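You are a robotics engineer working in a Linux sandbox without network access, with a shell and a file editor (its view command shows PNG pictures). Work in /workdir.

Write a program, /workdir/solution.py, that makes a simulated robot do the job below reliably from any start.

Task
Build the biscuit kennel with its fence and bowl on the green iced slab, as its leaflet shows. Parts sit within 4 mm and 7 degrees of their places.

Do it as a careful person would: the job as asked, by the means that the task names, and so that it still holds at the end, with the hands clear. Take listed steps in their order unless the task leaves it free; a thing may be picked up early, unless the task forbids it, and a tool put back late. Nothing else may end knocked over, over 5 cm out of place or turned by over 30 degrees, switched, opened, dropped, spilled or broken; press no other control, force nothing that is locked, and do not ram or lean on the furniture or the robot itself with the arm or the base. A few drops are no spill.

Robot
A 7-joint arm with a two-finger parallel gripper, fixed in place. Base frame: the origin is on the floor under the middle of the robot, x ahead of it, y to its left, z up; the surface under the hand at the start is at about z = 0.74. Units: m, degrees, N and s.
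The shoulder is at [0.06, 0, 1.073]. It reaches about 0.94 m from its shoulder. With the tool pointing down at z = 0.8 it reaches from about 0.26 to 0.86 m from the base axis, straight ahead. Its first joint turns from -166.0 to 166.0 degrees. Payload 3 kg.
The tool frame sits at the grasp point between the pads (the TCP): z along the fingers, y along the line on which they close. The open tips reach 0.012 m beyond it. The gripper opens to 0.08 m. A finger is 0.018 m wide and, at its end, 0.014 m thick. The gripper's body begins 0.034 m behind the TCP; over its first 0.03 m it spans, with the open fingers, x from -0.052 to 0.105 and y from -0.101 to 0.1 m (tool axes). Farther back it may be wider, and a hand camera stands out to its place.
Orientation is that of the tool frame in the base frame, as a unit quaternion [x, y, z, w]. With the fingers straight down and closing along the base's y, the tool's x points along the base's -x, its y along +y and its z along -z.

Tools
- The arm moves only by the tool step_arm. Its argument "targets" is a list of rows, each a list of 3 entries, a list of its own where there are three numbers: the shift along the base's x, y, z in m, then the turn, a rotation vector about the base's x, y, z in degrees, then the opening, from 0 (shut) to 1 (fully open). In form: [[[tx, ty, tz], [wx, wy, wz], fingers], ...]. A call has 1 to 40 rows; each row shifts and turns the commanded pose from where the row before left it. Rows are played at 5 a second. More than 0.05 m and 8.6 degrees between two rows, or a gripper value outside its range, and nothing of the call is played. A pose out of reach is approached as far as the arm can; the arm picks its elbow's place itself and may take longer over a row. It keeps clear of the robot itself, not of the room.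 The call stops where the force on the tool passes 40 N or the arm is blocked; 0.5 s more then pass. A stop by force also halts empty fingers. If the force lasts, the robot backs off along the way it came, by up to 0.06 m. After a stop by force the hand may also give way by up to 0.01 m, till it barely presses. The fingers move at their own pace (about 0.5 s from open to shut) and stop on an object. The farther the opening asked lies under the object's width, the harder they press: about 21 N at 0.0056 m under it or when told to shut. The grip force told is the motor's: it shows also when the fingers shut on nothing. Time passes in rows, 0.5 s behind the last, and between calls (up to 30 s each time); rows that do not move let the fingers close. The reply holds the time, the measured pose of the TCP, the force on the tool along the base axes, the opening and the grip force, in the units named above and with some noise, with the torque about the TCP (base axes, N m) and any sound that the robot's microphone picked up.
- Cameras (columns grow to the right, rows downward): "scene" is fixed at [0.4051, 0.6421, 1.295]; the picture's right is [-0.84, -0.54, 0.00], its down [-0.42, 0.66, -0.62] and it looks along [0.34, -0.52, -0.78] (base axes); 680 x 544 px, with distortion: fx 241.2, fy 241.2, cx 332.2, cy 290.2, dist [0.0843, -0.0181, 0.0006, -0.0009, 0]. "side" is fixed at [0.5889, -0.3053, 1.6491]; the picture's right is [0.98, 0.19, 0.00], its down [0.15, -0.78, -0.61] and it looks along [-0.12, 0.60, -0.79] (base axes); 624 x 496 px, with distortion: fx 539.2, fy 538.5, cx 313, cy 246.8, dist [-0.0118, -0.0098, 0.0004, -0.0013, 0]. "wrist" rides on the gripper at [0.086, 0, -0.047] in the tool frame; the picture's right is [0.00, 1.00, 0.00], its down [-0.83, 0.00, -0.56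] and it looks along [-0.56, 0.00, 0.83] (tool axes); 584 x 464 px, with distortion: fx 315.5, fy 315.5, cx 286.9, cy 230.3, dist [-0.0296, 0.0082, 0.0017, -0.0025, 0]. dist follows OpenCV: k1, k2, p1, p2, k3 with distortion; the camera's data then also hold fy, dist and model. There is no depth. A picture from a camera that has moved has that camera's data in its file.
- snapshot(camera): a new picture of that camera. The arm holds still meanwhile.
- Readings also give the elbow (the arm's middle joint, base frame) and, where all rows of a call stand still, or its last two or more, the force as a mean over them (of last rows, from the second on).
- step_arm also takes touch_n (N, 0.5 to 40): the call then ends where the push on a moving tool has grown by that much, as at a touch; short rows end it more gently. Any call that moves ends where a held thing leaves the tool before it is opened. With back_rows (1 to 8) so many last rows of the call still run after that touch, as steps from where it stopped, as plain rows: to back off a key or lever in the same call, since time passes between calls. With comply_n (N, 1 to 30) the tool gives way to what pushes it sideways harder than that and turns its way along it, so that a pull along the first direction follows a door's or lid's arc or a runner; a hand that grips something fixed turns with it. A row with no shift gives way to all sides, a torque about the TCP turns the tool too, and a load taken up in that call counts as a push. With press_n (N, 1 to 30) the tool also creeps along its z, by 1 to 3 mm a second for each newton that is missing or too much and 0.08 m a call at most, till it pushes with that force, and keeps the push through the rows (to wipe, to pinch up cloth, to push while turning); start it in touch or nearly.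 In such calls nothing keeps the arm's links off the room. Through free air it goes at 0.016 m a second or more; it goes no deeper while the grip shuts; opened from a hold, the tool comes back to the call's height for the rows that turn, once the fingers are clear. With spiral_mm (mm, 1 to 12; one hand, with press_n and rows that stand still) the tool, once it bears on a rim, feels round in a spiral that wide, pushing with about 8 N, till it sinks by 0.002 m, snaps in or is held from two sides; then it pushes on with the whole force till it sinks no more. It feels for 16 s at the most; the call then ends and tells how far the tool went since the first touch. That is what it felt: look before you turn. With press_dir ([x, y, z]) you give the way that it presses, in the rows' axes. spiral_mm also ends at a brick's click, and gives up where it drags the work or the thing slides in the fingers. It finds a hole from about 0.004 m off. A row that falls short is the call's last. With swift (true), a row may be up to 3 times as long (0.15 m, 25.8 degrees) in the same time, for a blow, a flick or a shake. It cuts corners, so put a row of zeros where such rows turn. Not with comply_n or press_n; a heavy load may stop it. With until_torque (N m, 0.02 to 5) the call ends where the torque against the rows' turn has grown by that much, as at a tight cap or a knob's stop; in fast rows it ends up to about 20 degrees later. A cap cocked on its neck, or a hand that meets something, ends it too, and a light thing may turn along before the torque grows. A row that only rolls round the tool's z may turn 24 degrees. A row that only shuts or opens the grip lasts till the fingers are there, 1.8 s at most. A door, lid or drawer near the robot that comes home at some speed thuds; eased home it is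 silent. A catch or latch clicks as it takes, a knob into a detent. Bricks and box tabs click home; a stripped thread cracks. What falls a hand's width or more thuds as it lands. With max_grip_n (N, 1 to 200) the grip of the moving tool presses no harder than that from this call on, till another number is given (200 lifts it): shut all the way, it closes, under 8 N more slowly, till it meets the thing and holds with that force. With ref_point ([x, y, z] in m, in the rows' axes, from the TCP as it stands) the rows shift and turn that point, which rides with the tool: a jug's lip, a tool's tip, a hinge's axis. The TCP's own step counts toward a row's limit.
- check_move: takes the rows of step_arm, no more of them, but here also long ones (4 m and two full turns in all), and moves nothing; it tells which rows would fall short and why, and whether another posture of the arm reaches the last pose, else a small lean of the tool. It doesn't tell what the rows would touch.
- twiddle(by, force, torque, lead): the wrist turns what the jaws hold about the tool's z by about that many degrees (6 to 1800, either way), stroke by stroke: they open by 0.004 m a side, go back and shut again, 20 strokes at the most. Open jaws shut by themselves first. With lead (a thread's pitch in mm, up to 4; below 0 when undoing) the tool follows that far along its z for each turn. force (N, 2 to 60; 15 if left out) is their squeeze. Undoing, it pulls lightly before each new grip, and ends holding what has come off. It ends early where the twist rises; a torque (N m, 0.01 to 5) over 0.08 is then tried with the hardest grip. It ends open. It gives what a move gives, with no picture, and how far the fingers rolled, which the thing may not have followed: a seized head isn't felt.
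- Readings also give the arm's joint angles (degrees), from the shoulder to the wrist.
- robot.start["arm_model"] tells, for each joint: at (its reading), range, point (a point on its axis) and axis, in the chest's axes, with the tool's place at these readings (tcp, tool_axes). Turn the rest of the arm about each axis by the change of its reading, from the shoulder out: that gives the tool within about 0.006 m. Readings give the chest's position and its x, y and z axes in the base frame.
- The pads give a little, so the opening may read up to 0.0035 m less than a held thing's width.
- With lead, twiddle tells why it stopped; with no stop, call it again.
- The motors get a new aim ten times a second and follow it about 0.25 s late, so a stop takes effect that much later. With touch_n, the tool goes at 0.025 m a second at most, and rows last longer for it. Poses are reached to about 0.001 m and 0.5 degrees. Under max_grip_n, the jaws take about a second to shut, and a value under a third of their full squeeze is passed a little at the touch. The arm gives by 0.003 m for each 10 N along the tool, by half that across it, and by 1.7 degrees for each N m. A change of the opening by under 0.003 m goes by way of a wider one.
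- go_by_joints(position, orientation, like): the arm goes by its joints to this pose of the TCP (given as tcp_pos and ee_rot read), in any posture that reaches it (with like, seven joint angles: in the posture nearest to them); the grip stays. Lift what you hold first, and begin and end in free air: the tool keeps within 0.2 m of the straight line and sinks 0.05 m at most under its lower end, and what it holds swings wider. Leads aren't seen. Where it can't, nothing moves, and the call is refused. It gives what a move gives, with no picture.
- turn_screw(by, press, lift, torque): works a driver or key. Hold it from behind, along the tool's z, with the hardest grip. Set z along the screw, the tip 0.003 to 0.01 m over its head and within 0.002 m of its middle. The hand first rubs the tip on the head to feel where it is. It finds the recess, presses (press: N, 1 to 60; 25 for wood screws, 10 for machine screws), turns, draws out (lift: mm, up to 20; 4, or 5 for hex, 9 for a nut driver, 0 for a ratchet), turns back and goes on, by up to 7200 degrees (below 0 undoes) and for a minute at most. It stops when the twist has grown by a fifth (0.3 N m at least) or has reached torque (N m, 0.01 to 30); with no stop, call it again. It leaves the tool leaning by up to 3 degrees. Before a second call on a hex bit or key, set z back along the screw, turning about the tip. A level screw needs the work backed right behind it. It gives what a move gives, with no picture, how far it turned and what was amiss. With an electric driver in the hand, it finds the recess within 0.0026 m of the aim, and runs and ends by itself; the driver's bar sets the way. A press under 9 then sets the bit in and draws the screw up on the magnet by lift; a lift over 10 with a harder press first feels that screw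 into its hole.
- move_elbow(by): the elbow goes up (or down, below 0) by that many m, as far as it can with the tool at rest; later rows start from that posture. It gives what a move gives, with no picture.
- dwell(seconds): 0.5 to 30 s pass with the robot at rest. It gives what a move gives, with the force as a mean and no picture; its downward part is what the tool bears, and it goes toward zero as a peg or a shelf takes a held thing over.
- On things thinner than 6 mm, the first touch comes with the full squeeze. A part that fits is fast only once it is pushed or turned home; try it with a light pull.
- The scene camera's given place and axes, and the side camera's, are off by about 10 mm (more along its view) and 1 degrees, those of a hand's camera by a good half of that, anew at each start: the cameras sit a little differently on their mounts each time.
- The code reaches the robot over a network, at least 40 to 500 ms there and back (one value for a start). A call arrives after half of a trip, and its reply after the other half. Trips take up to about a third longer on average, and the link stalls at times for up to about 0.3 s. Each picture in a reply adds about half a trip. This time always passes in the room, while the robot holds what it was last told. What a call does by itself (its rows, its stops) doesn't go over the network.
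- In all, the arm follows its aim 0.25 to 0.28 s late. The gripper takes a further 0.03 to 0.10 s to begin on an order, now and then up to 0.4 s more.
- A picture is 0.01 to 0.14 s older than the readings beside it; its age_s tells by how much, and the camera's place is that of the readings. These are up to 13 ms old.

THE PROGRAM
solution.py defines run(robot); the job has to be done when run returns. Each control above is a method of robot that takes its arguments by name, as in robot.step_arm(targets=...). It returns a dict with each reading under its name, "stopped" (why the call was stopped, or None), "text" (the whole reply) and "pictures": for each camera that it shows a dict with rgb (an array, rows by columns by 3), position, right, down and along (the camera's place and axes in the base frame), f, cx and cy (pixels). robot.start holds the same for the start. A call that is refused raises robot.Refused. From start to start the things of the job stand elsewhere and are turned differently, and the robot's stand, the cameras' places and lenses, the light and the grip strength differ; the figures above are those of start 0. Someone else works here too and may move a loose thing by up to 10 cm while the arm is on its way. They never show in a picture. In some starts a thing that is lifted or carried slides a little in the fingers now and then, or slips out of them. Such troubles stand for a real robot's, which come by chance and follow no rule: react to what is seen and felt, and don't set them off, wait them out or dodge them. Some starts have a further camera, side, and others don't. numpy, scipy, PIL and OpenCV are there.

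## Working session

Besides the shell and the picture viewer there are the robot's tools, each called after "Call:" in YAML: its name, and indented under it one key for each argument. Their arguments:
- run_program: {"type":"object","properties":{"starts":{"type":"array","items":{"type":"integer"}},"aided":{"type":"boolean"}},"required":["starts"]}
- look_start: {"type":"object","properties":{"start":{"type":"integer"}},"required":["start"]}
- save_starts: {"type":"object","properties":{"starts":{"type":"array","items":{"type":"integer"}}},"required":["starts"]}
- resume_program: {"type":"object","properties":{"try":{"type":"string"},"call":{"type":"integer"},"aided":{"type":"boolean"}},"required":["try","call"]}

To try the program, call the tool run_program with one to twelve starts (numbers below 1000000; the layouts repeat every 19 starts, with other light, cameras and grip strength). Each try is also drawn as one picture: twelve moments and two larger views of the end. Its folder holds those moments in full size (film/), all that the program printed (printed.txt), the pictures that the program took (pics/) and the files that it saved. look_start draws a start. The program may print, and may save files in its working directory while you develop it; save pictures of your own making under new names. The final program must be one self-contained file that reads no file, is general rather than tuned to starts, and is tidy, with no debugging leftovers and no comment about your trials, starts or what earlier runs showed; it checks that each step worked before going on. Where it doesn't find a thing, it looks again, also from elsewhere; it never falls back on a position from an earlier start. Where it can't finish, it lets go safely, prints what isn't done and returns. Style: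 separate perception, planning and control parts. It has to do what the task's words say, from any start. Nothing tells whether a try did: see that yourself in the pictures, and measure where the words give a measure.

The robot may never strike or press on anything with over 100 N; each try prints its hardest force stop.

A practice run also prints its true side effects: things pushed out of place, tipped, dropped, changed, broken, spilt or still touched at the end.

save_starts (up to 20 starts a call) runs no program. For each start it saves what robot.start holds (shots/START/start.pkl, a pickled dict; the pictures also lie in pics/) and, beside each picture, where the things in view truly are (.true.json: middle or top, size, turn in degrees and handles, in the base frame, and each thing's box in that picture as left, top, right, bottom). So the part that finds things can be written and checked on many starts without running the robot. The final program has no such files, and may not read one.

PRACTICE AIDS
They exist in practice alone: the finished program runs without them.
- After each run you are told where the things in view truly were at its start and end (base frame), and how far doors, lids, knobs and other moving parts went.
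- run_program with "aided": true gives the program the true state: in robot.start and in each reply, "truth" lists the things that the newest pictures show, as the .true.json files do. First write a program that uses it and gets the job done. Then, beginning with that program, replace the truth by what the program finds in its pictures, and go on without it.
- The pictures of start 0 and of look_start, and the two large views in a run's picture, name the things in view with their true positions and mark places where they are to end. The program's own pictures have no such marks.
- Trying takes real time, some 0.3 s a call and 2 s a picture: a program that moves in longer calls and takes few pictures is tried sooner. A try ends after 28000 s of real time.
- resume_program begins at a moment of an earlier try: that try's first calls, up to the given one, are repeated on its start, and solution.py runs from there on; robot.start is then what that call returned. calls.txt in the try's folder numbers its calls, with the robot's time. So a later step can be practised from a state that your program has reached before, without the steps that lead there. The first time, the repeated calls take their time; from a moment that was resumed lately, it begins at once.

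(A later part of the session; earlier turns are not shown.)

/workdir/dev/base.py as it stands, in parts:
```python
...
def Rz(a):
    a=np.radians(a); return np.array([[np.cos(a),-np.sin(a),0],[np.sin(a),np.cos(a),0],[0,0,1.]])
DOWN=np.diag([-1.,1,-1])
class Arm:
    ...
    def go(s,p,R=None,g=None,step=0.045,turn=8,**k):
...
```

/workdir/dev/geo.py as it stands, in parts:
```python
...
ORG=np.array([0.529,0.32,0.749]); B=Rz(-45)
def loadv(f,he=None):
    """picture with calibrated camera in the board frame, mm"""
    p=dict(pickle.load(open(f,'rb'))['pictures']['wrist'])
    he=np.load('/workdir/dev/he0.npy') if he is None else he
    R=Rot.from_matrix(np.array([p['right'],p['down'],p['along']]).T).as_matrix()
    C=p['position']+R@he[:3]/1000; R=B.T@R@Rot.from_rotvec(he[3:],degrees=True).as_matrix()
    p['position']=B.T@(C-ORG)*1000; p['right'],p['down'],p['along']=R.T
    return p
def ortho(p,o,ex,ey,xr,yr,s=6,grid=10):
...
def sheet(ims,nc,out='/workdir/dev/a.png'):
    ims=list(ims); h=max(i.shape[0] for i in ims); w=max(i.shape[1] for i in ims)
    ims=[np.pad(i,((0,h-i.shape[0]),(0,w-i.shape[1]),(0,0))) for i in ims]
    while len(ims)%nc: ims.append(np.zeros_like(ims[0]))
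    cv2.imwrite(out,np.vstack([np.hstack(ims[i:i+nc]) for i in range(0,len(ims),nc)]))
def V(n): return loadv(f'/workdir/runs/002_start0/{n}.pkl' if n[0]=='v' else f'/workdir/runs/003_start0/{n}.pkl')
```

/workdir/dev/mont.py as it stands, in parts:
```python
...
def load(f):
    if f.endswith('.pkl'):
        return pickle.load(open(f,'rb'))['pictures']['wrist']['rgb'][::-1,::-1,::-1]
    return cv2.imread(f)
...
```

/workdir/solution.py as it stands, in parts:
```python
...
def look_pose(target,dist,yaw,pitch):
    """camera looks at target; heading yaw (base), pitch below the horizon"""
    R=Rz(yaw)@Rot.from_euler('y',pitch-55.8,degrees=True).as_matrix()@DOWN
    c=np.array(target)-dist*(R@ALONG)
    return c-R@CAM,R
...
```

View /workdir/dev/a.png

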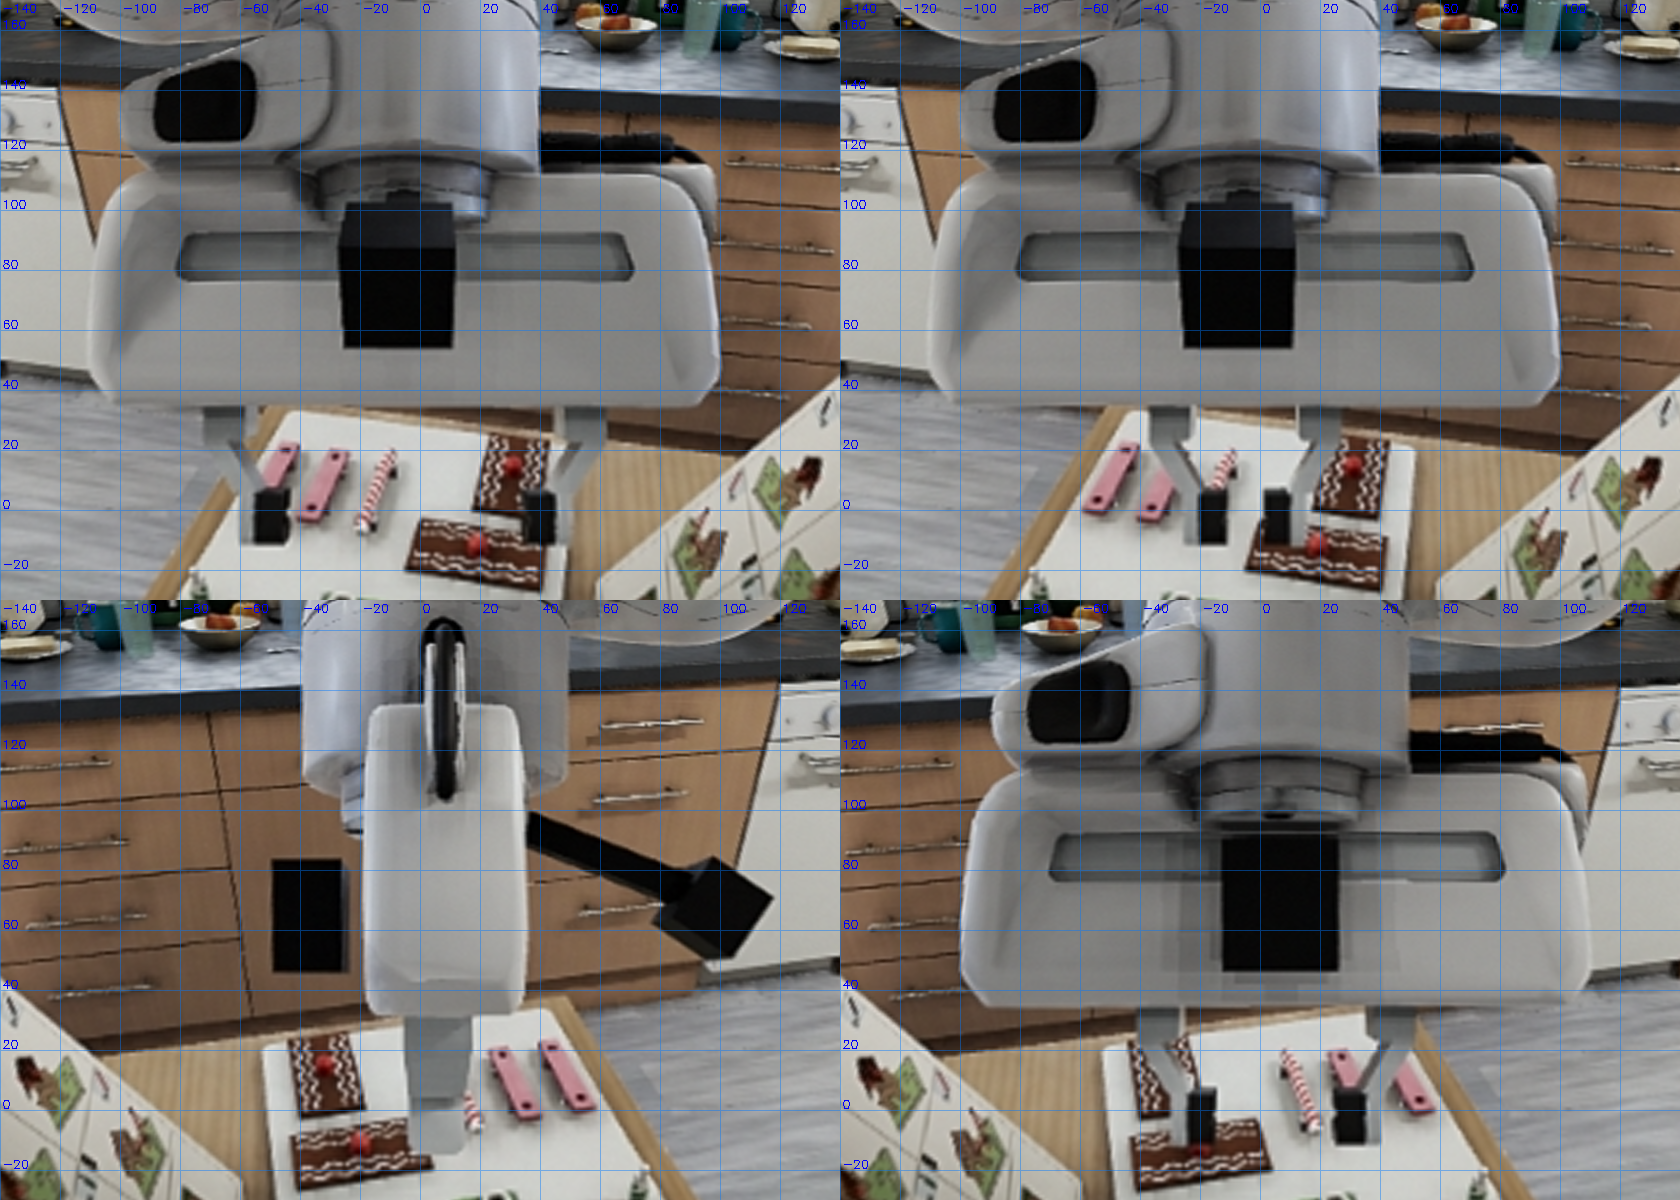

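```bash
cd /workdir/dev; python3 - <<'E'
from geo import *
ims=[]
for s in range(19):
    d=pickle.load(open(f'../shots/{s}/start.pkl','rb')); p=d['pictures']['wrist']
    R=np.array(d['arm_model']['tool_axes']).T; t=np.array(d['tcp_pos'])
    print(s,((p['position']-t)@R*1000).round(1),(p['along']@R).round(4),(p['right']@R).round(3),p['f'],p['fy'],p['cx'],p['cy'],p['dist'][:2],p['rgb'].shape[:2])
    if s<18: ims.append(cv2.resize(p['rgb'][:,:,::-1],(320,256),interpolation=cv2.INTER_AREA))
sheet(ims,6)
E
```

```text
0 [ 85.5   0.  -47.7] [-5.623e-01  2.000e-04  8.270e-01] [ 0.  1. -0.] 315.5 315.5 286.9 230.3 [-0.0296  0.0082] (464, 584)
1 [ 85.5  -0.2 -47.8] [-0.5616  0.0019  0.8275] [ 0.001  1.    -0.001] 315.5 315.5 286.9 230.3 [-0.0296  0.0082] (464, 584)
2 [ 86.   -0.4 -47.4] [-5.626e-01  6.000e-04  8.268e-01] [ 0.001  1.    -0.   ] 315.5 315.5 286.9 230.3 [-0.0296  0.0082] (464, 584)
3 [ 85.6  -0.1 -47.7] [-5.614e-01  8.000e-04  8.275e-01] [ 0.001  1.    -0.   ] 315.5 315.5 286.9 230.3 [-0.0296  0.0082] (464, 584)
4 [ 85.9   0.4 -47.5] [-5.629e-01  1.000e-04  8.266e-01] [ 0.  1. -0.] 315.5 315.5 286.9 230.3 [-0.0296  0.0082] (464, 584)
5 [ 86.1  -0.2 -47.6] [-5.622e-01  4.000e-04  8.269e-01] [-0.002  1.    -0.002] 315.5 315.5 286.9 230.3 [-0.0296  0.0082] (464, 584)
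6 [ 85.5   0.1 -47.5] [-5.628e-01  5.000e-04  8.265e-01] [0.001 1.    0.   ] 315.5 315.5 286.9 230.3 [-0.0296  0.0082] (464, 584)
7 [ 86.   -0.1 -47.4] [-0.5615 -0.      0.8275] [0.001 1.    0.   ] 315.5 315.5 286.9 230.3 [-0.0296  0.0082] (464, 584)
8 [ 85.7   0.1 -47.5] [-5.625e-01 -6.000e-04  8.268e-01] [0.001 1.    0.001] 315.5 315.5 286.9 230.3 [-0.0296  0.0082] (464, 584)
9 [ 85.5   0.2 -47.8] [-5.637e-01  1.000e-04  8.259e-01] [0.001 1.    0.   ] 315.5 315.5 286.9 230.3 [-0.0296  0.0082] (464, 584)
10 [ 86.   -0.2 -47.5] [-5.625e-01  7.000e-04  8.268e-01] [ 0.001  1.    -0.   ] 315.5 315.5 286.9 230.3 [-0.0296  0.0082] (464, 584)
11 [ 85.8  -0.3 -47.5] [-5.620e-01  1.000e-04  8.271e-01] [-0.  1. -0.] 315.5 315.5 286.9 230.3 [-0.0296  0.0082] (464, 584)
12 [ 85.    0.  -47.6] [-5.620e-01  6.000e-04  8.272e-01] [ 0.001  1.    -0.   ] 315.5 315.5 286.9 230.3 [-0.0296  0.0082] (464, 584)
13 [ 86.   -0.  -47.6] [-0.5617  0.0017  0.8273] [ 0.001  1.    -0.001] 315.5 315.5 286.9 230.3 [-0.0296  0.0082] (464, 584)
14 [ 85.7   0.2 -47.9] [-5.621e-01  2.000e-04  8.271e-01] [0.001 1.    0.001] 315.5 315.5 286.9 230.3 [-0.0296  0.0082] (464, 584)
15 [ 86.3   0.  -47.5] [-0.562  -0.0014  0.8271] [-0.001  1.     0.001] 315.5 315.5 286.9 230.3 [-0.0296  0.0082] (464, 584)
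16 [ 86.   -0.1 -47.4] [-0.5621 -0.0013  0.8271] [-0.001  1.     0.001] 315.5 315.5 286.9 230.3 [-0.0296  0.0082] (464, 584)
17 [ 85.8  -0.3 -47.5] [-5.615e-01 -1.000e-04  8.274e-01] [-0.  1.  0.] 315.5 315.5 286.9 230.3 [-0.0296  0.0082] (464, 584)
18 [ 85.7   0.1 -47.8] [-5.625e-01 -2.000e-04  8.268e-01] [0.001 1.    0.001] 315.5 315.5 286.9 230.3 [-0.0296  0.0082] (464, 584)
```

View /workdir/dev/a.png

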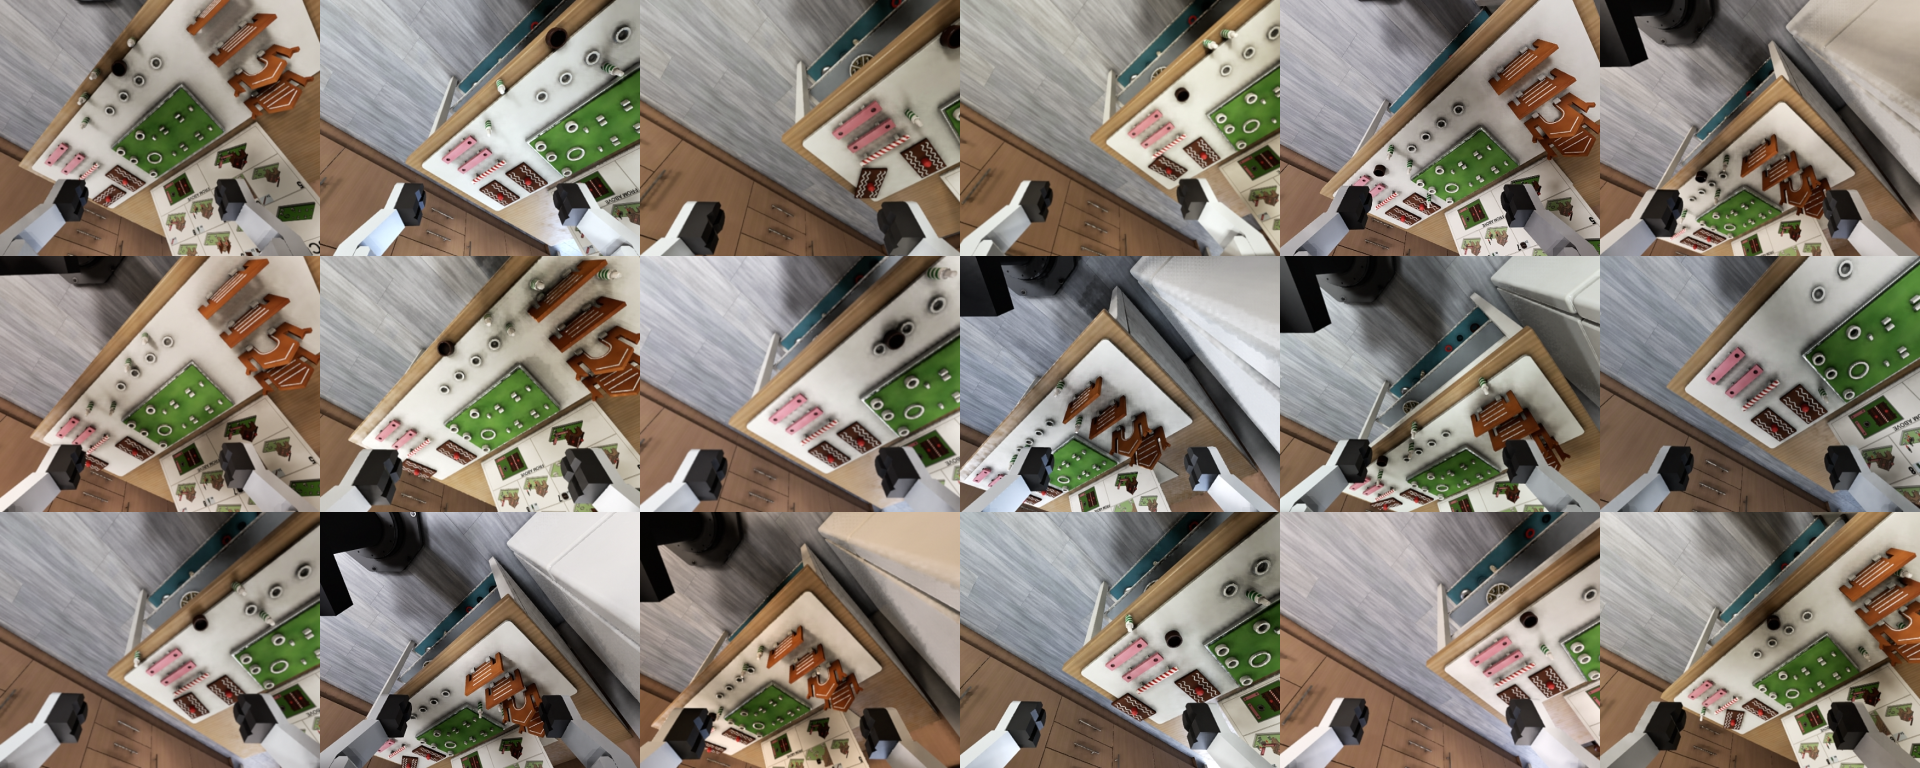

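```bash
cd /workdir/dev; python3 - <<'E'
from geo import *
import re
W=lambda x,y,z=0: ORG+B@np.array([x,y,z])/1000
src=open('../runs/003_start0/solution.py').read(); src=src[src.index('def run'):]
views=eval(src[src.index('views=')+6:src.index('    py=0')].strip())
L=open('../runs/003_start0/printed.txt').read().split('\n')
out=[]
for i in range(24):
    g=[np.array(x.replace(',',' ').split(),float) for x in re.findall(r'\[(.*?)\]',L[i])]
    P,R=look_pose(*views[i]); t=P+g[4]/1000; R=Rot.from_rotvec(g[5],degrees=True).as_matrix()@R
    p=pickle.load(open(f'../runs/003_start0/w{i:02d}.pkl','rb'))['pictures']['wrist']
    Rc=Rot.from_matrix(np.array([p['right'],p['down'],p['along']]).T).as_matrix()
    out.append(np.r_[(t-p['position'])@Rc*1000,Rot.from_matrix(R.T@Rc).as_rotvec(degrees=True)])
out=np.array(out); print(out.mean(0).round(3),out.std(0).round(3)); print(out[:,:3].round(1).T)
print(Rot.from_rotvec(out.mean(0)[3:],degrees=True).as_matrix().round(4))
E
```

```text
[ 3.2000e-02  4.4113e+01  8.7440e+01 -2.6810e+01 -2.6800e+01  8.7054e+01] [0.225 0.191 0.234 0.052 0.055 0.049]
[[-0.1 -0.2 -0.2  0.3  0.3  0.1  0.2 -0.  -0.1 -0.2 -0.4 -0.3 -0.   0.1
   0.   0.3  0.3  0.1  0.2  0.1  0.3  0.4 -0.1 -0.4]
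 [44.2 44.2 44.1 44.2 44.2 44.4 44.2 44.2 44.4 44.  44.2 44.3 44.4 44.4
  43.8 44.  43.9 43.8 44.2 44.3 43.9 43.9 43.9 43.8]
 [87.1 87.4 87.7 87.7 87.8 87.6 87.3 87.4 87.3 87.5 87.4 87.8 87.5 87.9
  87.5 87.1 87.6 87.2 87.2 87.5 87.3 87.5 87.  87.1]]
[[ 3.000e-04 -8.269e-01 -5.624e-01]
 [ 1.000e+00  3.000e-04  2.000e-04]
 [-0.000e+00 -5.624e-01  8.269e-01]]
```

```bash
cd /workdir/dev; python3 - <<'E'
from geo import *
sheet([ortho(V('w21'),(270,-81,15),(1,0,0),(0,1,0),(-65,65),(-20,70),s=7),
ortho(V('w20'),(270,-147,0),(1,0,0),(0,0,1),(-65,65),(-10,80),s=7),
ortho(V('w23'),(215,85,0),(0,-1,0),(0,0,1),(-65,65),(-40,50),s=7),
ortho(V('w17'),(-61,-159,0),(1,0,0),(0,0,1),(-70,60),(-35,55),s=7),
ortho(V('w06'),(0,-13,0),(1,0,0),(0,0,1),(-40,90),(-20,70),s=7),
ortho(V('w08'),(-84,20,0),(0,-1,0),(0,0,1),(-90,40),(-20,70),s=7)],2)
E
```

```text
(no output)
```

View /workdir/dev/a.png

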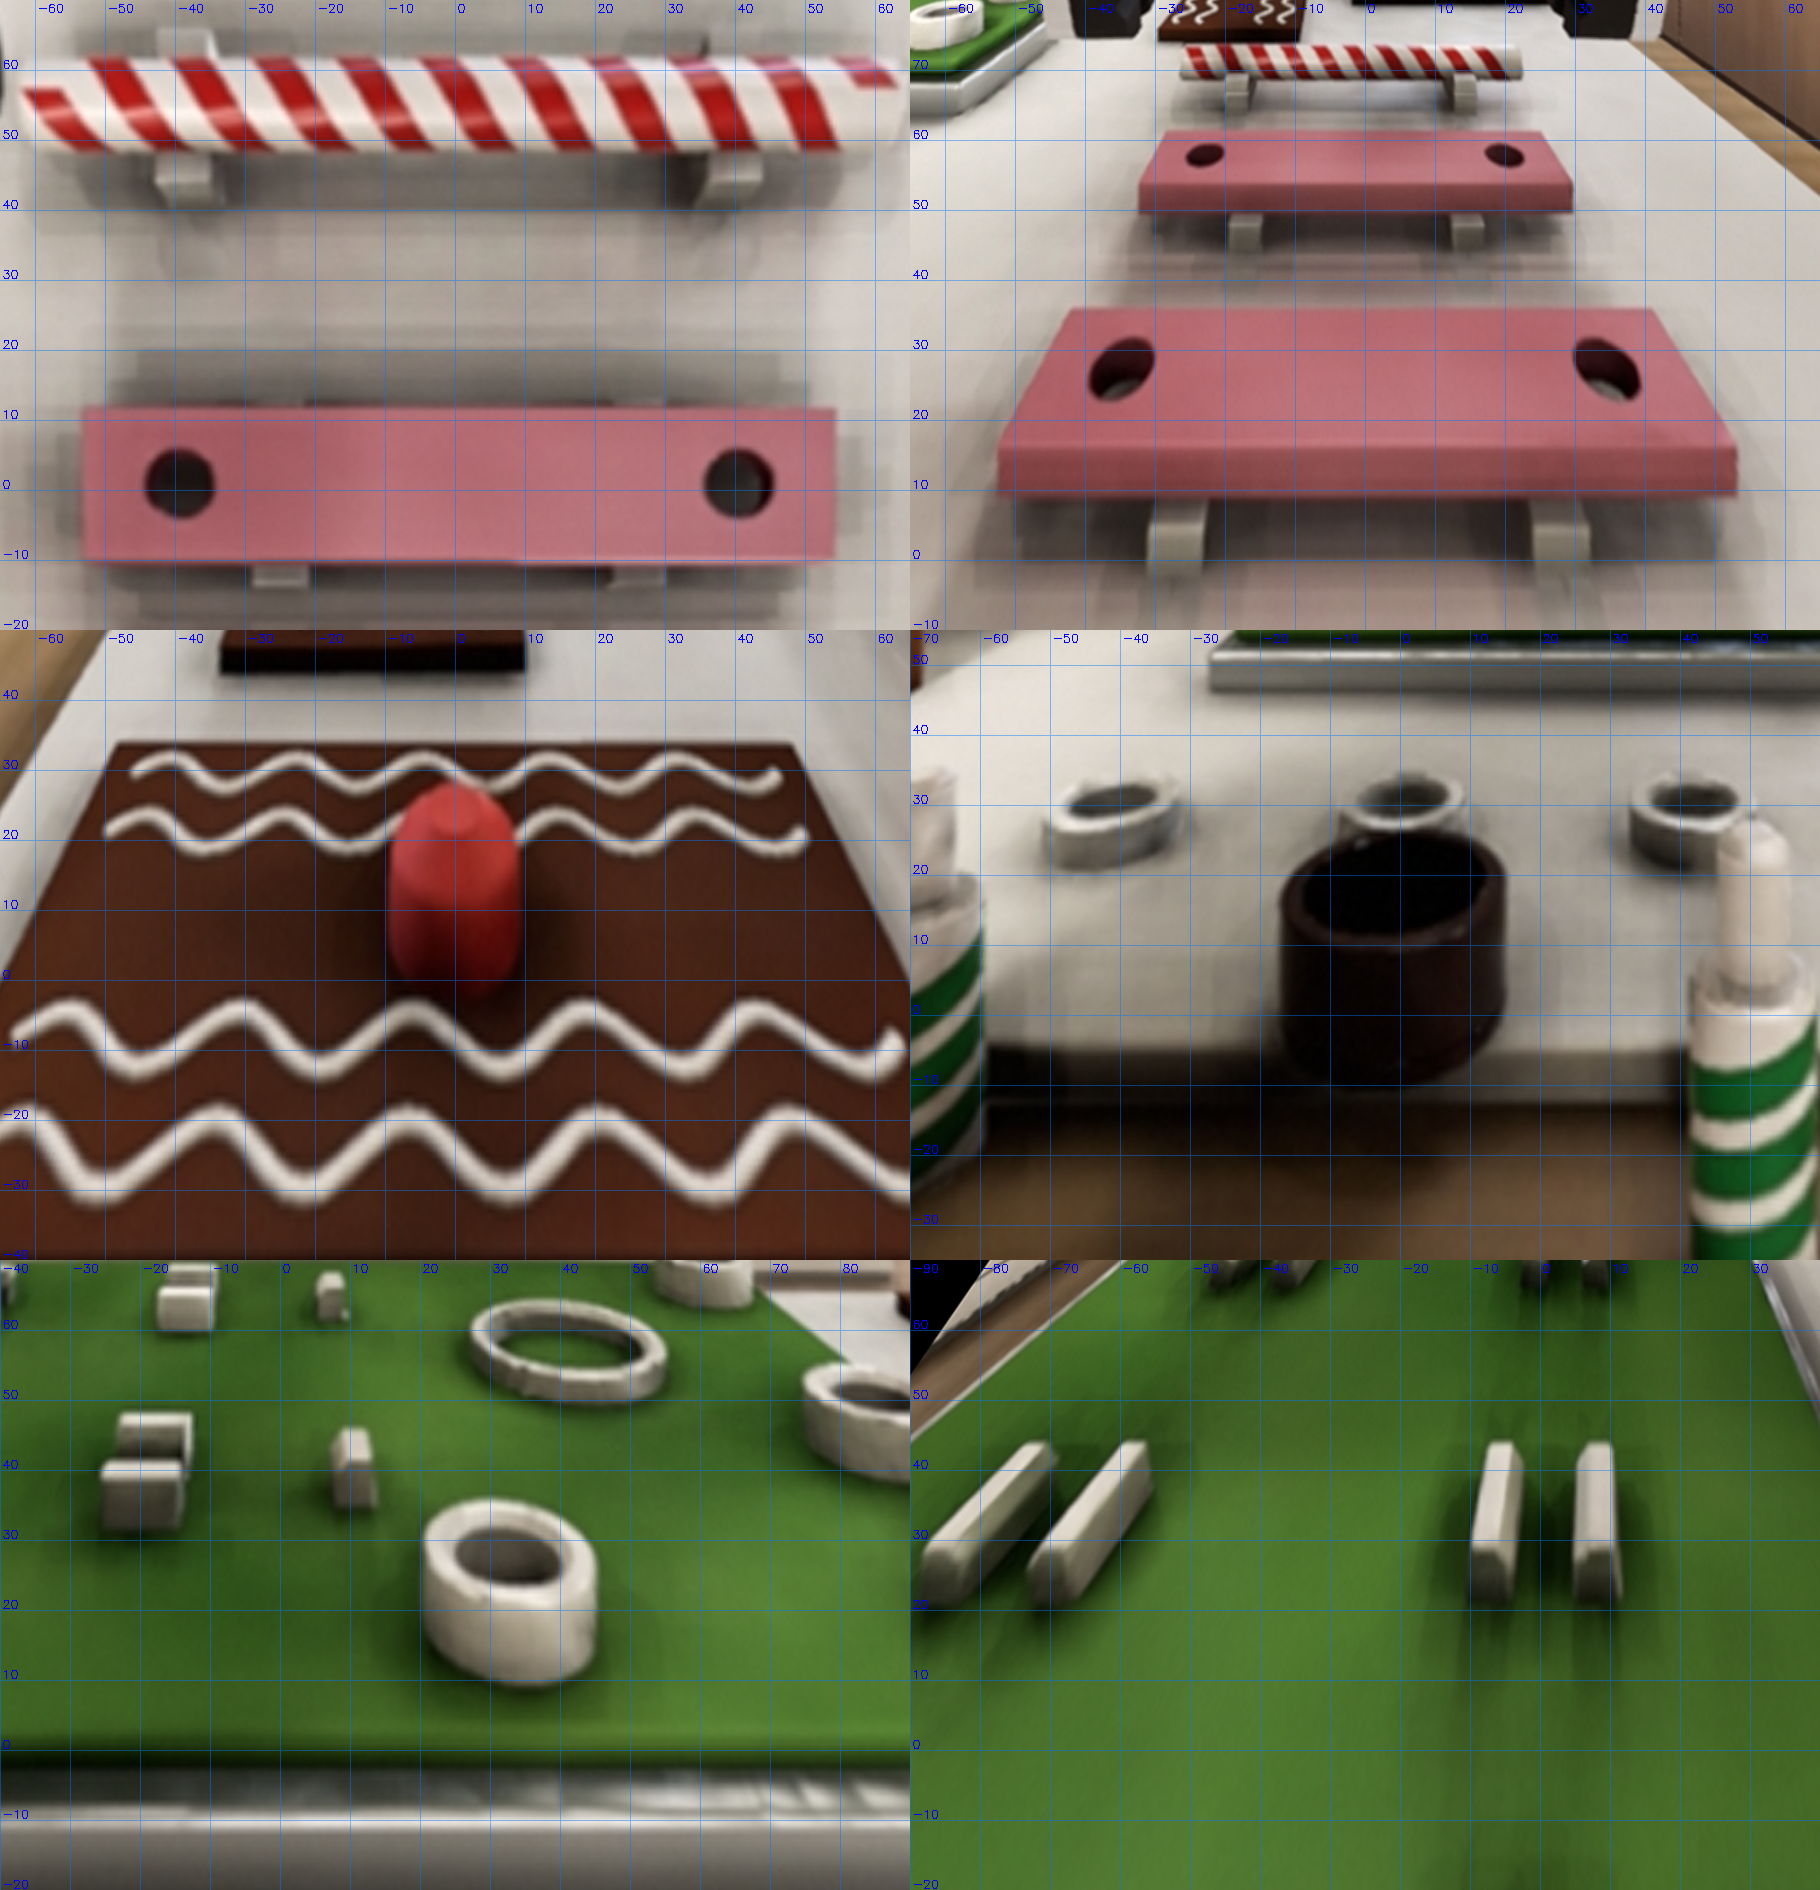

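```bash
mkdir -p /workdir/dev/src; cd /workdir/dev/src; cat > 00_head.py <<'E'
"""Builds the biscuit kennel, its bowl and its fence on the iced slab.

Lengths are in mm and angles in degrees, except in the calls to the robot.  Poses are 4 x 4 matrices.  Most work is
done in the board frame: the origin lies on the baking board under its middle, x runs along the board toward the
fence, y toward the leaflet and z up.  The file has five parts: geometry, the kit, perception, planning and control,
followed by the job itself.
"""
import itertools
from dataclasses import dataclass, field

import cv2
import numpy as np
from scipy.spatial import ConvexHull
from scipy.spatial.transform import Rotation


# ======================================================================================================================
# Geometry
# ======================================================================================================================

def move(x=0.0, y=0.0, z=0.0):
    pose = np.eye(4)
    pose[:3, 3] = x, y, z
    return pose


def turn(x=0.0, y=0.0, z=0.0):
    """The pose that turns by this rotation vector."""
    pose = np.eye(4)
    pose[:3, :3] = cv2.Rodrigues(np.radians([x, y, z]).astype(float))[0]
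    return pose


def frame(axes, place):
    pose = move(*place)
    pose[:3, :3] = Rotation.from_matrix(axes).as_matrix()
    return pose


def inverse(pose):
    out = np.eye(4)
    out[:3, :3] = pose[:3, :3].T
    out[:3, 3] = -pose[:3, :3].T @ pose[:3, 3]
    return out


def apply(pose, points):
    return np.asarray(points, float) @ pose[:3, :3].T + pose[:3, 3]


def twist(six):
    return move(*six[:3]) @ turn(*six[3:])


def rotation_vector(axes):
    return Rotation.from_matrix(axes).as_rotvec(degrees=True)


def difference(start, end):
    """Shift and rotation vector from one pose to another, in the axes that both are given in."""
    return np.r_[end[:3, 3] - start[:3, 3], rotation_vector(end[:3, :3] @ start[:3, :3].T)]


def length(vector):
    return float(np.linalg.norm(vector))


def unit(vector):
    return np.asarray(vector, float) / max(length(vector), 1e-12)


def bearing(vector):
    return float(np.degrees(np.arctan2(vector[1], vector[0])))


def angle_between(a, b):
    return float(np.degrees(np.arccos(np.clip(unit(a) @ unit(b), -1, 1))))


def wrap(angle):
    return (angle + 180) % 360 - 180


def box(x0, x1, y0, y1, z0, z1):
    return np.array(list(itertools.product((x0, x1), (y0, y1), (z0, z1))), float)


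def prism(outline, half):
    """A convex outline in the xz plane, drawn out along y."""
    return np.array([(x, y, z) for x, z in outline for y in (-half, half)], float)


def lathe(profile, sides=32):
    """A convex (radius, height) profile, turned about z."""
    around = np.arange(sides) * 2 * np.pi / sides
    return np.array([(r * np.cos(a), r * np.sin(a), z) for r, z in profile for a in around])


def mirrored(outline):
    return [(-x, z) for x, z in outline]
E
cat > ../eng.py <<'E'
exec(open('/workdir/dev/src/00_head.py').read())
import pickle
class View:
    def __init__(self, picture):
        self.matrix = np.array([[picture['f'], 0, picture['cx']], [0, picture.get('fy', picture['f']), picture['cy']], [0, 0, 1]], float)
        h,w=picture['rgb'].shape[:2]
        mx,my=cv2.initUndistortRectifyMap(self.matrix,np.array(picture.get('dist',[0]*5),float),None,self.matrix,(w,h),cv2.CV_32FC1)
        self.rgb=cv2.remap(picture['rgb'].astype(np.float32)/255,mx,my,cv2.INTER_CUBIC)
        self.valid=((mx>1)&(mx<w-2)&(my>1)&(my<h-2)).astype(np.uint8)
        self.valid[320:,:185]=0; self.valid[320:,380:]=0
        self.given=frame(np.array([picture['right'],picture['down'],picture['along']]).T,np.array(picture['position'])*1000)
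        sm=cv2.GaussianBlur(self.rgb,(0,0),0.7)
        self.gx=cv2.Sobel(sm,-1,1,0)/8; self.gy=cv2.Sobel(sm,-1,0,1)/8
    def project(self,q):
        return q[:,:2]/q[:,2:]*self.matrix[[0,1],[0,1]]+self.matrix[:2,2]
def samp(im,uv):
    return cv2.remap(im,uv[...,0].astype(np.float32),uv[...,1].astype(np.float32),cv2.INTER_LINEAR)
def outline(view,solids,T,spacing=2.5):
    V=np.vstack(solids); q=apply(T,V)
    off=np.cumsum([0]+[len(s) for s in solids])
    mask=np.zeros(view.valid.shape,np.uint8); A=[];Bq=[];F=[];N=[]
    uv=view.project(q)
    for k in range(len(solids)):
        if q[off[k]:off[k+1],2].min()<15: continue
        h=cv2.convexHull(uv[off[k]:off[k+1]].astype(np.float32),returnPoints=False)[:,0]+off[k]
        cv2.fillConvexPoly(mask,np.round(uv[h]*16).astype(np.int32),1,shift=4)
        b=np.roll(h,-1); d=uv[b]-uv[h]; L=np.linalg.norm(d,axis=1); c=np.r_[0,np.cumsum(L)]
        s=np.arange(spacing/2,min(c[-1],5000),spacing); i=np.searchsorted(c,s)-1; f=(s-c[i])/L[i]
        f=f*q[h[i],2]/(f*q[h[i],2]+(1-f)*q[b[i],2])
        A.append(h[i]);Bq.append(b[i]);F.append(f);N.append(np.c_[d[i,1],-d[i,0]]/L[i,None])
    if not A: return None
    A,Bq,F,N=map(np.concatenate,(A,Bq,F,N))
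    X=V[A]*(1-F[:,None])+V[Bq]*F[:,None]; p=view.project(apply(T,X))
    ok=(samp(mask,(p+2*N)[None])[0]==0)&(samp(view.valid,p[None])[0]==1)
    return A[ok],Bq[ok],F[ok],N[ok],p[ok]
def edges(view,p,N,rng):
    t=np.arange(-rng,rng+.01,.25); uv=p[:,None]+t[None,:,None]*N[:,None]
    gx,gy=samp(view.gx,uv),samp(view.gy,uv)
    gn=gx*N[:,None,None,0]+gy*N[:,None,None,1]; gt=-gx*N[:,None,None,1]+gy*N[:,None,None,0]
    m=np.linalg.norm(gn,axis=2); i=m.argmax(1); r=np.arange(len(p)); j=np.clip(i,4,len(t)-5)
    a,b,c=m[r,j-4],m[r,j],m[r,j+4]
    off=t[j]+0.5*(a-c)/np.minimum(a-2*b+c,-1e-6)
    ok=(i==j)&(b>0.03)&(np.linalg.norm(gt[r,j],axis=1)<0.45*b)
    return off,ok,np.sign(gn[r,j].sum(1))
from scipy.optimize import least_squares
import glob
def allviews():
    return {f.split('/')[-1][:-4]:View(pickle.load(open(f,'rb'))['pictures']['wrist']) for f in sorted(glob.glob('/workdir/runs/002_start0/v*.pkl'))+sorted(glob.glob('/workdir/runs/003_start0/w*.pkl'))}
def fitdims(build,par,views,free=None,rounds=(4,3,2.5,2.5),show=None):
    par=dict(par); 
    he=np.load('/workdir/dev/he0.npy')
    for k,v in zip(['hx','hy','hz','ha','hb','hc'],he): par.setdefault(k,v)
    par.setdefault('bias',0.0)
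    names=free or [k for k in par if k not in ('hx','hy','hz','ha','hb','hc')]
    def cam(v,P): return inverse(v.given@twist([P[k] for k in ['hx','hy','hz','ha','hb','hc']]))@move(529,320,749)@turn(z=-45)
    for rng in rounds:
        obs=[]
        for v in views:
            o=outline(v,build(par),cam(v,par))
            if o is None or len(o[0])==0: continue
            A,Bq,F,N,p=o; off,ok,sg=edges(v,p,N,rng)
            obs.append((v,A[ok],Bq[ok],F[ok],N[ok],(p+off[:,None]*N)[ok],sg[ok]))
        def res(x):
            P=dict(par,**dict(zip(names,x))); V=np.vstack(build(P))
            return np.concatenate([((v.project(apply(cam(v,P),V[A]*(1-F[:,None])+V[Bq]*F[:,None]))-p)*N).sum(1)+P['bias']*sg for v,A,Bq,F,N,p,sg in obs]+[0.02*(x-x0)])
        x0=np.array([par[k] for k in names],float)
        s=least_squares(res,x0,loss='cauchy',f_scale=0.3 if rng<3 else 0.7,x_scale=1.0,diff_step=None); par.update(zip(names,s.x))
    print(' '.join(f'{k}={par[k]:.2f}' for k in names),'| n',len(s.fun),'mad %.2f'%np.median(abs(s.fun)))
    return par
E
cd ..; cat > dims.py <<'E'
from eng import *
VS=allviews(); pick=lambda s:[VS[k] for k in s.split()]
def slab(P):
    z=P['z']; S=[]
    for n in 'abcd': S.append(lathe([(P['r'],z),(P['r'],z+P['h'])])+[P[n+'x'],P[n+'y'],0])
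    S.append(lathe([(P['rb'],z),(P['rb'],z+P['hb_'])])+[P['bowlx'],P['bowly'],0])
    for gy in (P['g1'],P['g2']):
        for sx in(-1,1):
            prof=[(0,z),(P['t'],z),(P['t'],z+P['ch']),(P['cw'],z+P['ch']),(0,z+P['ch']-P['cd'])]
            for sy in (-1,1):
                S.append(np.array([(P['kx']+sx*P['cx']+e*P['cl'],gy+sy*(P['gap']+a),b) for a,b in prof for e in(-1,1)]))
            prof=[(0,z),(P['st'],z),(P['st'],z+P['sh']),(P['cw'],z+P['sh']),(0,z+P['sh']-P['cd'])]
            S.append(np.array([(P['kx']+sx*(P['stop']+a),gy+e*P['sl'],b) for a,b in prof for e in(-1,1)]))
    return [apply(turn(z=P['yaw']),s) for s in S]
par=dict(z=17,r=12.5,h=12,ax=33,ay=-13,bx=112,by=-13,cx_=0,dx=112,dy=114,cy=35,rb=21.5,hb_=5,bowlx=65,bowly=73,g1=20,g2=100,t=6,ch=8,cw=2,cd=3,kx=-50,cx=27,cl=7,gap=4.6,st=6,sh=8,stop=59,sl=5,yaw=0)
par['ccx']=112
def slab2(P):
    S=slab(P); S[2]=apply(turn(z=P['yaw']),lathe([(P['r'],P['z']),(P['r'],P['z']+P['h'])])+[P['ccx'],P['cy'],0]); return S
del par['cx_']
vs=pick('v05 v06 v07 w00 w01 w02 w03 w04 w05 w06 w07 w08')
fr=[k for k in par if k!='yaw']+['bias']
P=fitdims(slab2,par,vs,fr,rounds=(5,4,3,2.5,2.5))
P=fitdims(slab2,P,vs,fr+['hx','hy','hz','ha','hb','hc'],rounds=(2.5,2.5))
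def gable(P):
    sl=np.tan(np.radians(P['slope'])); top=lambda x:P['H']-abs(x)*sl
    a,b=P['si'],P['so']; w=P['w']; c=np.cos(np.radians(P['slope'])); s=np.sin(np.radians(P['slope']))
    L=np.array([P['lx'],top(P['lx'])]); n=np.array([s,c]); d=np.array([c,-s])
    lip=[L+n*P['lh'],L+n*P['lh']+d*P['lw'],L+d*P['lw']-n*8,L-n*8]
    arm=[(b,0),(w,0),(w,top(w)),(b,top(b))]
    O=[[(-a,0),(a,0),(a,top(a)),(0,P['H']),(-a,top(a))],arm,mirrored(arm),lip,mirrored(lip),[(-w,0),(w,0),(w,P['sz']),(-w,P['sz'])]]
    return [apply(move(P['x'+k],P['y'+k],P['z'])@turn(z=P['a'+k]),prism(o,P['t'])) for o in O for k in '12']
fitdims(gable,dict(slope=35,H=100,si=35,so=45,w=58,lx=54.5,lh=8,lw=9,sz=29,t=4,x1=-270,y1=40,a1=0,x2=-270,y2=115,a2=0,z=0),pick('v08 v10 v11 w09 w11 w12 w13 w14 w10'))
def wall(P):
    leg=[(P['so'],P['c']),(P['so']+P['c'],0),(P['w'],0),(P['w'],P['H']),(P['so'],P['H'])]
    mid=[(P['si'],P['c']),(P['si']-P['c'],0),(P['si'],P['H'])]
    O=[leg,mirrored(leg),mid+mirrored(mid),[(-P['w'],P['sz']),(P['w'],P['sz']),(P['w'],P['H']),(-P['w'],P['H'])]]
    return [apply(move(P['x'+k],P['y'+k],P['z'])@turn(z=P['a'+k]),prism(o,P['t'])) for o in O for k in '12']
fitdims(wall,dict(H=62,si=35,so=45,w=58,c=2,sz=29,t=4,x1=-270,y1=-35,a1=0,x2=-270,y2=-110,a2=0,z=0),pick('v08 v09 v10 w09 w10 w12 w13 w14 w15 w16'))
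def rail(P): return [apply(move(P['x'+k],P['y'+k],P['z'])@turn(z=P['a'+k]),box(-P['l'],P['l'],-P['w'],P['w'],0,P['H'])) for k in '12']
fitdims(rail,dict(l=54,w=11,H=8,z=7,x1=270,y1=-80,a1=0,x2=270,y2=-135,a2=0),pick('v12 w20 w21 w22 w18'))
def roof(P): return [apply(move(P['x'+k],P['y'+k],P['z'])@turn(z=P['a'+k]),box(-P['w'],P['w'],-P['l'],P['l'],0,P['H'])) for k in '12']
fitdims(roof,dict(l=62,w=33,H=6,z=0,x1=215,y1=85,a1=0,x2=335,y2=102,a2=91),pick('v12 v13 w21 w22 w23 w24 w25'))
def knob(P): return [lathe([(P['r0'],6),(P['r'],P['h1']),(P['r2'],P['H'])])+[P['x'+k],P['y'+k],0] for k in '12']
fitdims(knob,dict(r0=9.5,r=9,h1=20,r2=4,H=24,x1=215,y1=85,x2=335,y2=102),pick('v12 v13 w21 w22 w23 w24 w25 w18 w20'))
def bowl(P): return [lathe([(P['r0'],0),(P['r'],P['c']),(P['r'],P['H'])])+[P['x'],P['y'],P['z']]]
fitdims(bowl,dict(r0=14,r=16,c=2,H=18,x=-61,y=-159,z=0),pick('v14 w17 w19 w12 w11 w09'))
def post(P): return [s+[P['x'+k],P['y'+k],P['z']+dz] for k,dz in zip('1234',(0,-9,-9,-9)) for s in (lathe([(P['r0'],0),(P['r'],2),(P['r'],P['h'])]),lathe([(P['p'],P['h']),(P['p'],P['H']-2.5),(P['p2'],P['H'])]))]
fitdims(post,dict(r0=5.5,r=7,h=33,p=4,p2=2,H=50,z=0,x1=105,y1=-137,x2=-15,y2=-190,x3=-119,y3=-175,x4=52,y4=-177),pick('v14 w17 w18 w19'))
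E
time python3 dims.py
```

```text
z=18.67 r=11.98 h=10.17 ax=32.34 ay=-13.12 bx=112.29 by=-13.24 dx=112.32 dy=114.78 cy=34.75 rb=20.95 hb_=5.35 bowlx=64.34 bowly=72.85 g1=19.89 g2=99.83 t=5.95 ch=8.24 cw=1.59 cd=2.24 kx=-49.58 cx=26.52 cl=6.32 gap=4.77 st=6.23 sh=8.15 stop=58.82 sl=4.88 ccx=112.31 bias=-0.02 | n 5353 mad 0.23
z=18.78 r=11.96 h=10.13 ax=32.31 ay=-13.14 bx=112.26 by=-13.27 dx=112.37 dy=114.74 cy=34.71 rb=20.94 hb_=5.30 bowlx=64.36 bowly=72.80 g1=19.92 g2=99.87 t=5.90 ch=8.19 cw=1.56 cd=2.24 kx=-49.57 cx=26.51 cl=6.31 gap=4.80 st=6.18 sh=8.11 stop=58.84 sl=4.87 ccx=112.31 bias=-0.07 hx=3.09 hy=1.85 hz=-9.31 ha=0.00 hb=0.31 hc=0.04 | n 5367 mad 0.23
slope=35.07 H=99.70 si=35.17 so=44.80 w=57.69 lx=56.36 lh=7.98 lw=6.55 sz=27.62 t=3.74 x1=-269.64 y1=39.96 a1=-0.02 x2=-269.62 y2=114.94 a2=-0.05 z=0.23 bias=-0.06 | n 3324 mad 0.18
H=61.55 si=35.14 so=44.90 w=57.69 c=1.98 sz=28.77 t=3.82 x1=-269.70 y1=-34.92 a1=-0.02 x2=-269.64 y2=-109.94 a2=-0.03 z=0.21 bias=-0.11 | n 4187 mad 0.16
l=53.72 w=10.77 H=7.46 z=7.60 x1=270.46 y1=-80.13 a1=-0.05 x2=270.41 y2=-135.15 a2=-0.00 bias=0.14 | n 1387 mad 0.21
l=61.84 w=32.83 H=5.97 z=0.52 x1=215.42 y1=85.04 a1=-0.02 x2=334.48 y2=102.91 a2=90.59 bias=0.00 | n 1958 mad 0.14
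r0=8.91 r=8.81 h1=18.99 r2=4.28 H=23.74 x1=215.50 y1=85.11 x2=334.81 y2=102.98 bias=-0.23 | n 291 mad 0.30
r0=15.38 r=15.52 c=0.59 H=17.82 x=-61.80 y=-158.98 z=0.58 bias=0.55 | n 252 mad 0.19
r0=5.30 r=7.05 h=33.52 p=3.98 p2=0.97 H=51.06 z=-0.03 x1=104.52 y1=-136.73 x2=-15.17 y2=-189.19 x3=-119.79 y3=-174.03 x4=52.38 y4=-175.85 bias=-0.26 | n 672 mad 0.28
real	0m41.381s
user	0m40.475s
sys	0m1.176s
```

```bash
cd /workdir; cat > dev/e5.py <<'E'
def run(robot):
    a=Arm(robot)
    org=np.array([0.529,0.32,0.749]); B=Rz(-45)
    W=lambda x,y,z=0: org+B@np.array([x,y,z])/1000
    def err(r,p,R): return np.r_[B.T@((np.array(r['tcp_pos'])-p)*1000), B.T@Rot.from_matrix(Rot.from_quat(r['ee_rot']).as_matrix()@R.T).as_rotvec(degrees=True)]
    def f(e): return ' '.join('%5.2f'%v for v in e)
    for P0,R in [(W(-50,20,200),Rz(-45)@DOWN),(W(200,100,200),Rz(45)@DOWN)]:
      for name,rows in [('1x3',[1]*3),('.5x4',[.5]*4),('2x3',[2]*3),('5x2',[5]*2),('3x1',[3]),('1x3+0',[1,1,1,0,0,0]),('.25x8',[.25]*8)]:
        a.go(P0+[0.05,0.02,0.02],R); r=a.go(P0,R); E=[err(r,a.p,R)]
        for i in range(10):
            a.p=a.p-[0,0,sum(rows)/1000]
            r=robot.step_arm(targets=[[[0,0,-d/1000],[0,0,0],1.0] for d in rows]); E.append(err(r,a.p,R))
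        E=np.array(E); print(name.ljust(6),'arr',f(E[0,:3]),'| 1st',f(E[1,:3]),'| mean',f(E[2:].mean(0)),'| sd',f(E[2:].std(0)))
      # lateral small steps
      E=[]
      for i in range(24):
            d=B@np.array([0.0003*(1 if i<12 else -1),0,0]); a.p=a.p+d
            r=robot.step_arm(targets=[[d.tolist(),[0,0,0],1.0]]); E.append(err(r,a.p,R))
      print(np.array(E)[:,:3].T.round(1))
      for name,prof in [('ease',[30,30,20,10,5,3,1.5,.5]),('flat',[25]*4),('ease0',[30,30,20,10,5,3,1.5,.5,0,0,0])]:
        E=[]
        for ang in range(0,360,45):
            u=Rz(ang)@np.array([1,0,0.])*(1 if ang%90==0 else 1)
            rows=[[(u*d/1000*0.6).tolist(),[0,0,0],1.0] for d in prof]; a.p=a.p+u*0.06
            r=robot.step_arm(targets=rows); E.append(err(r,a.p,R))
        print(name,'rms',f(np.sqrt((np.array(E)**2).mean(0))))
E
cat dev/base.py dev/e5.py > solution.py
```

```text
(no output)
```

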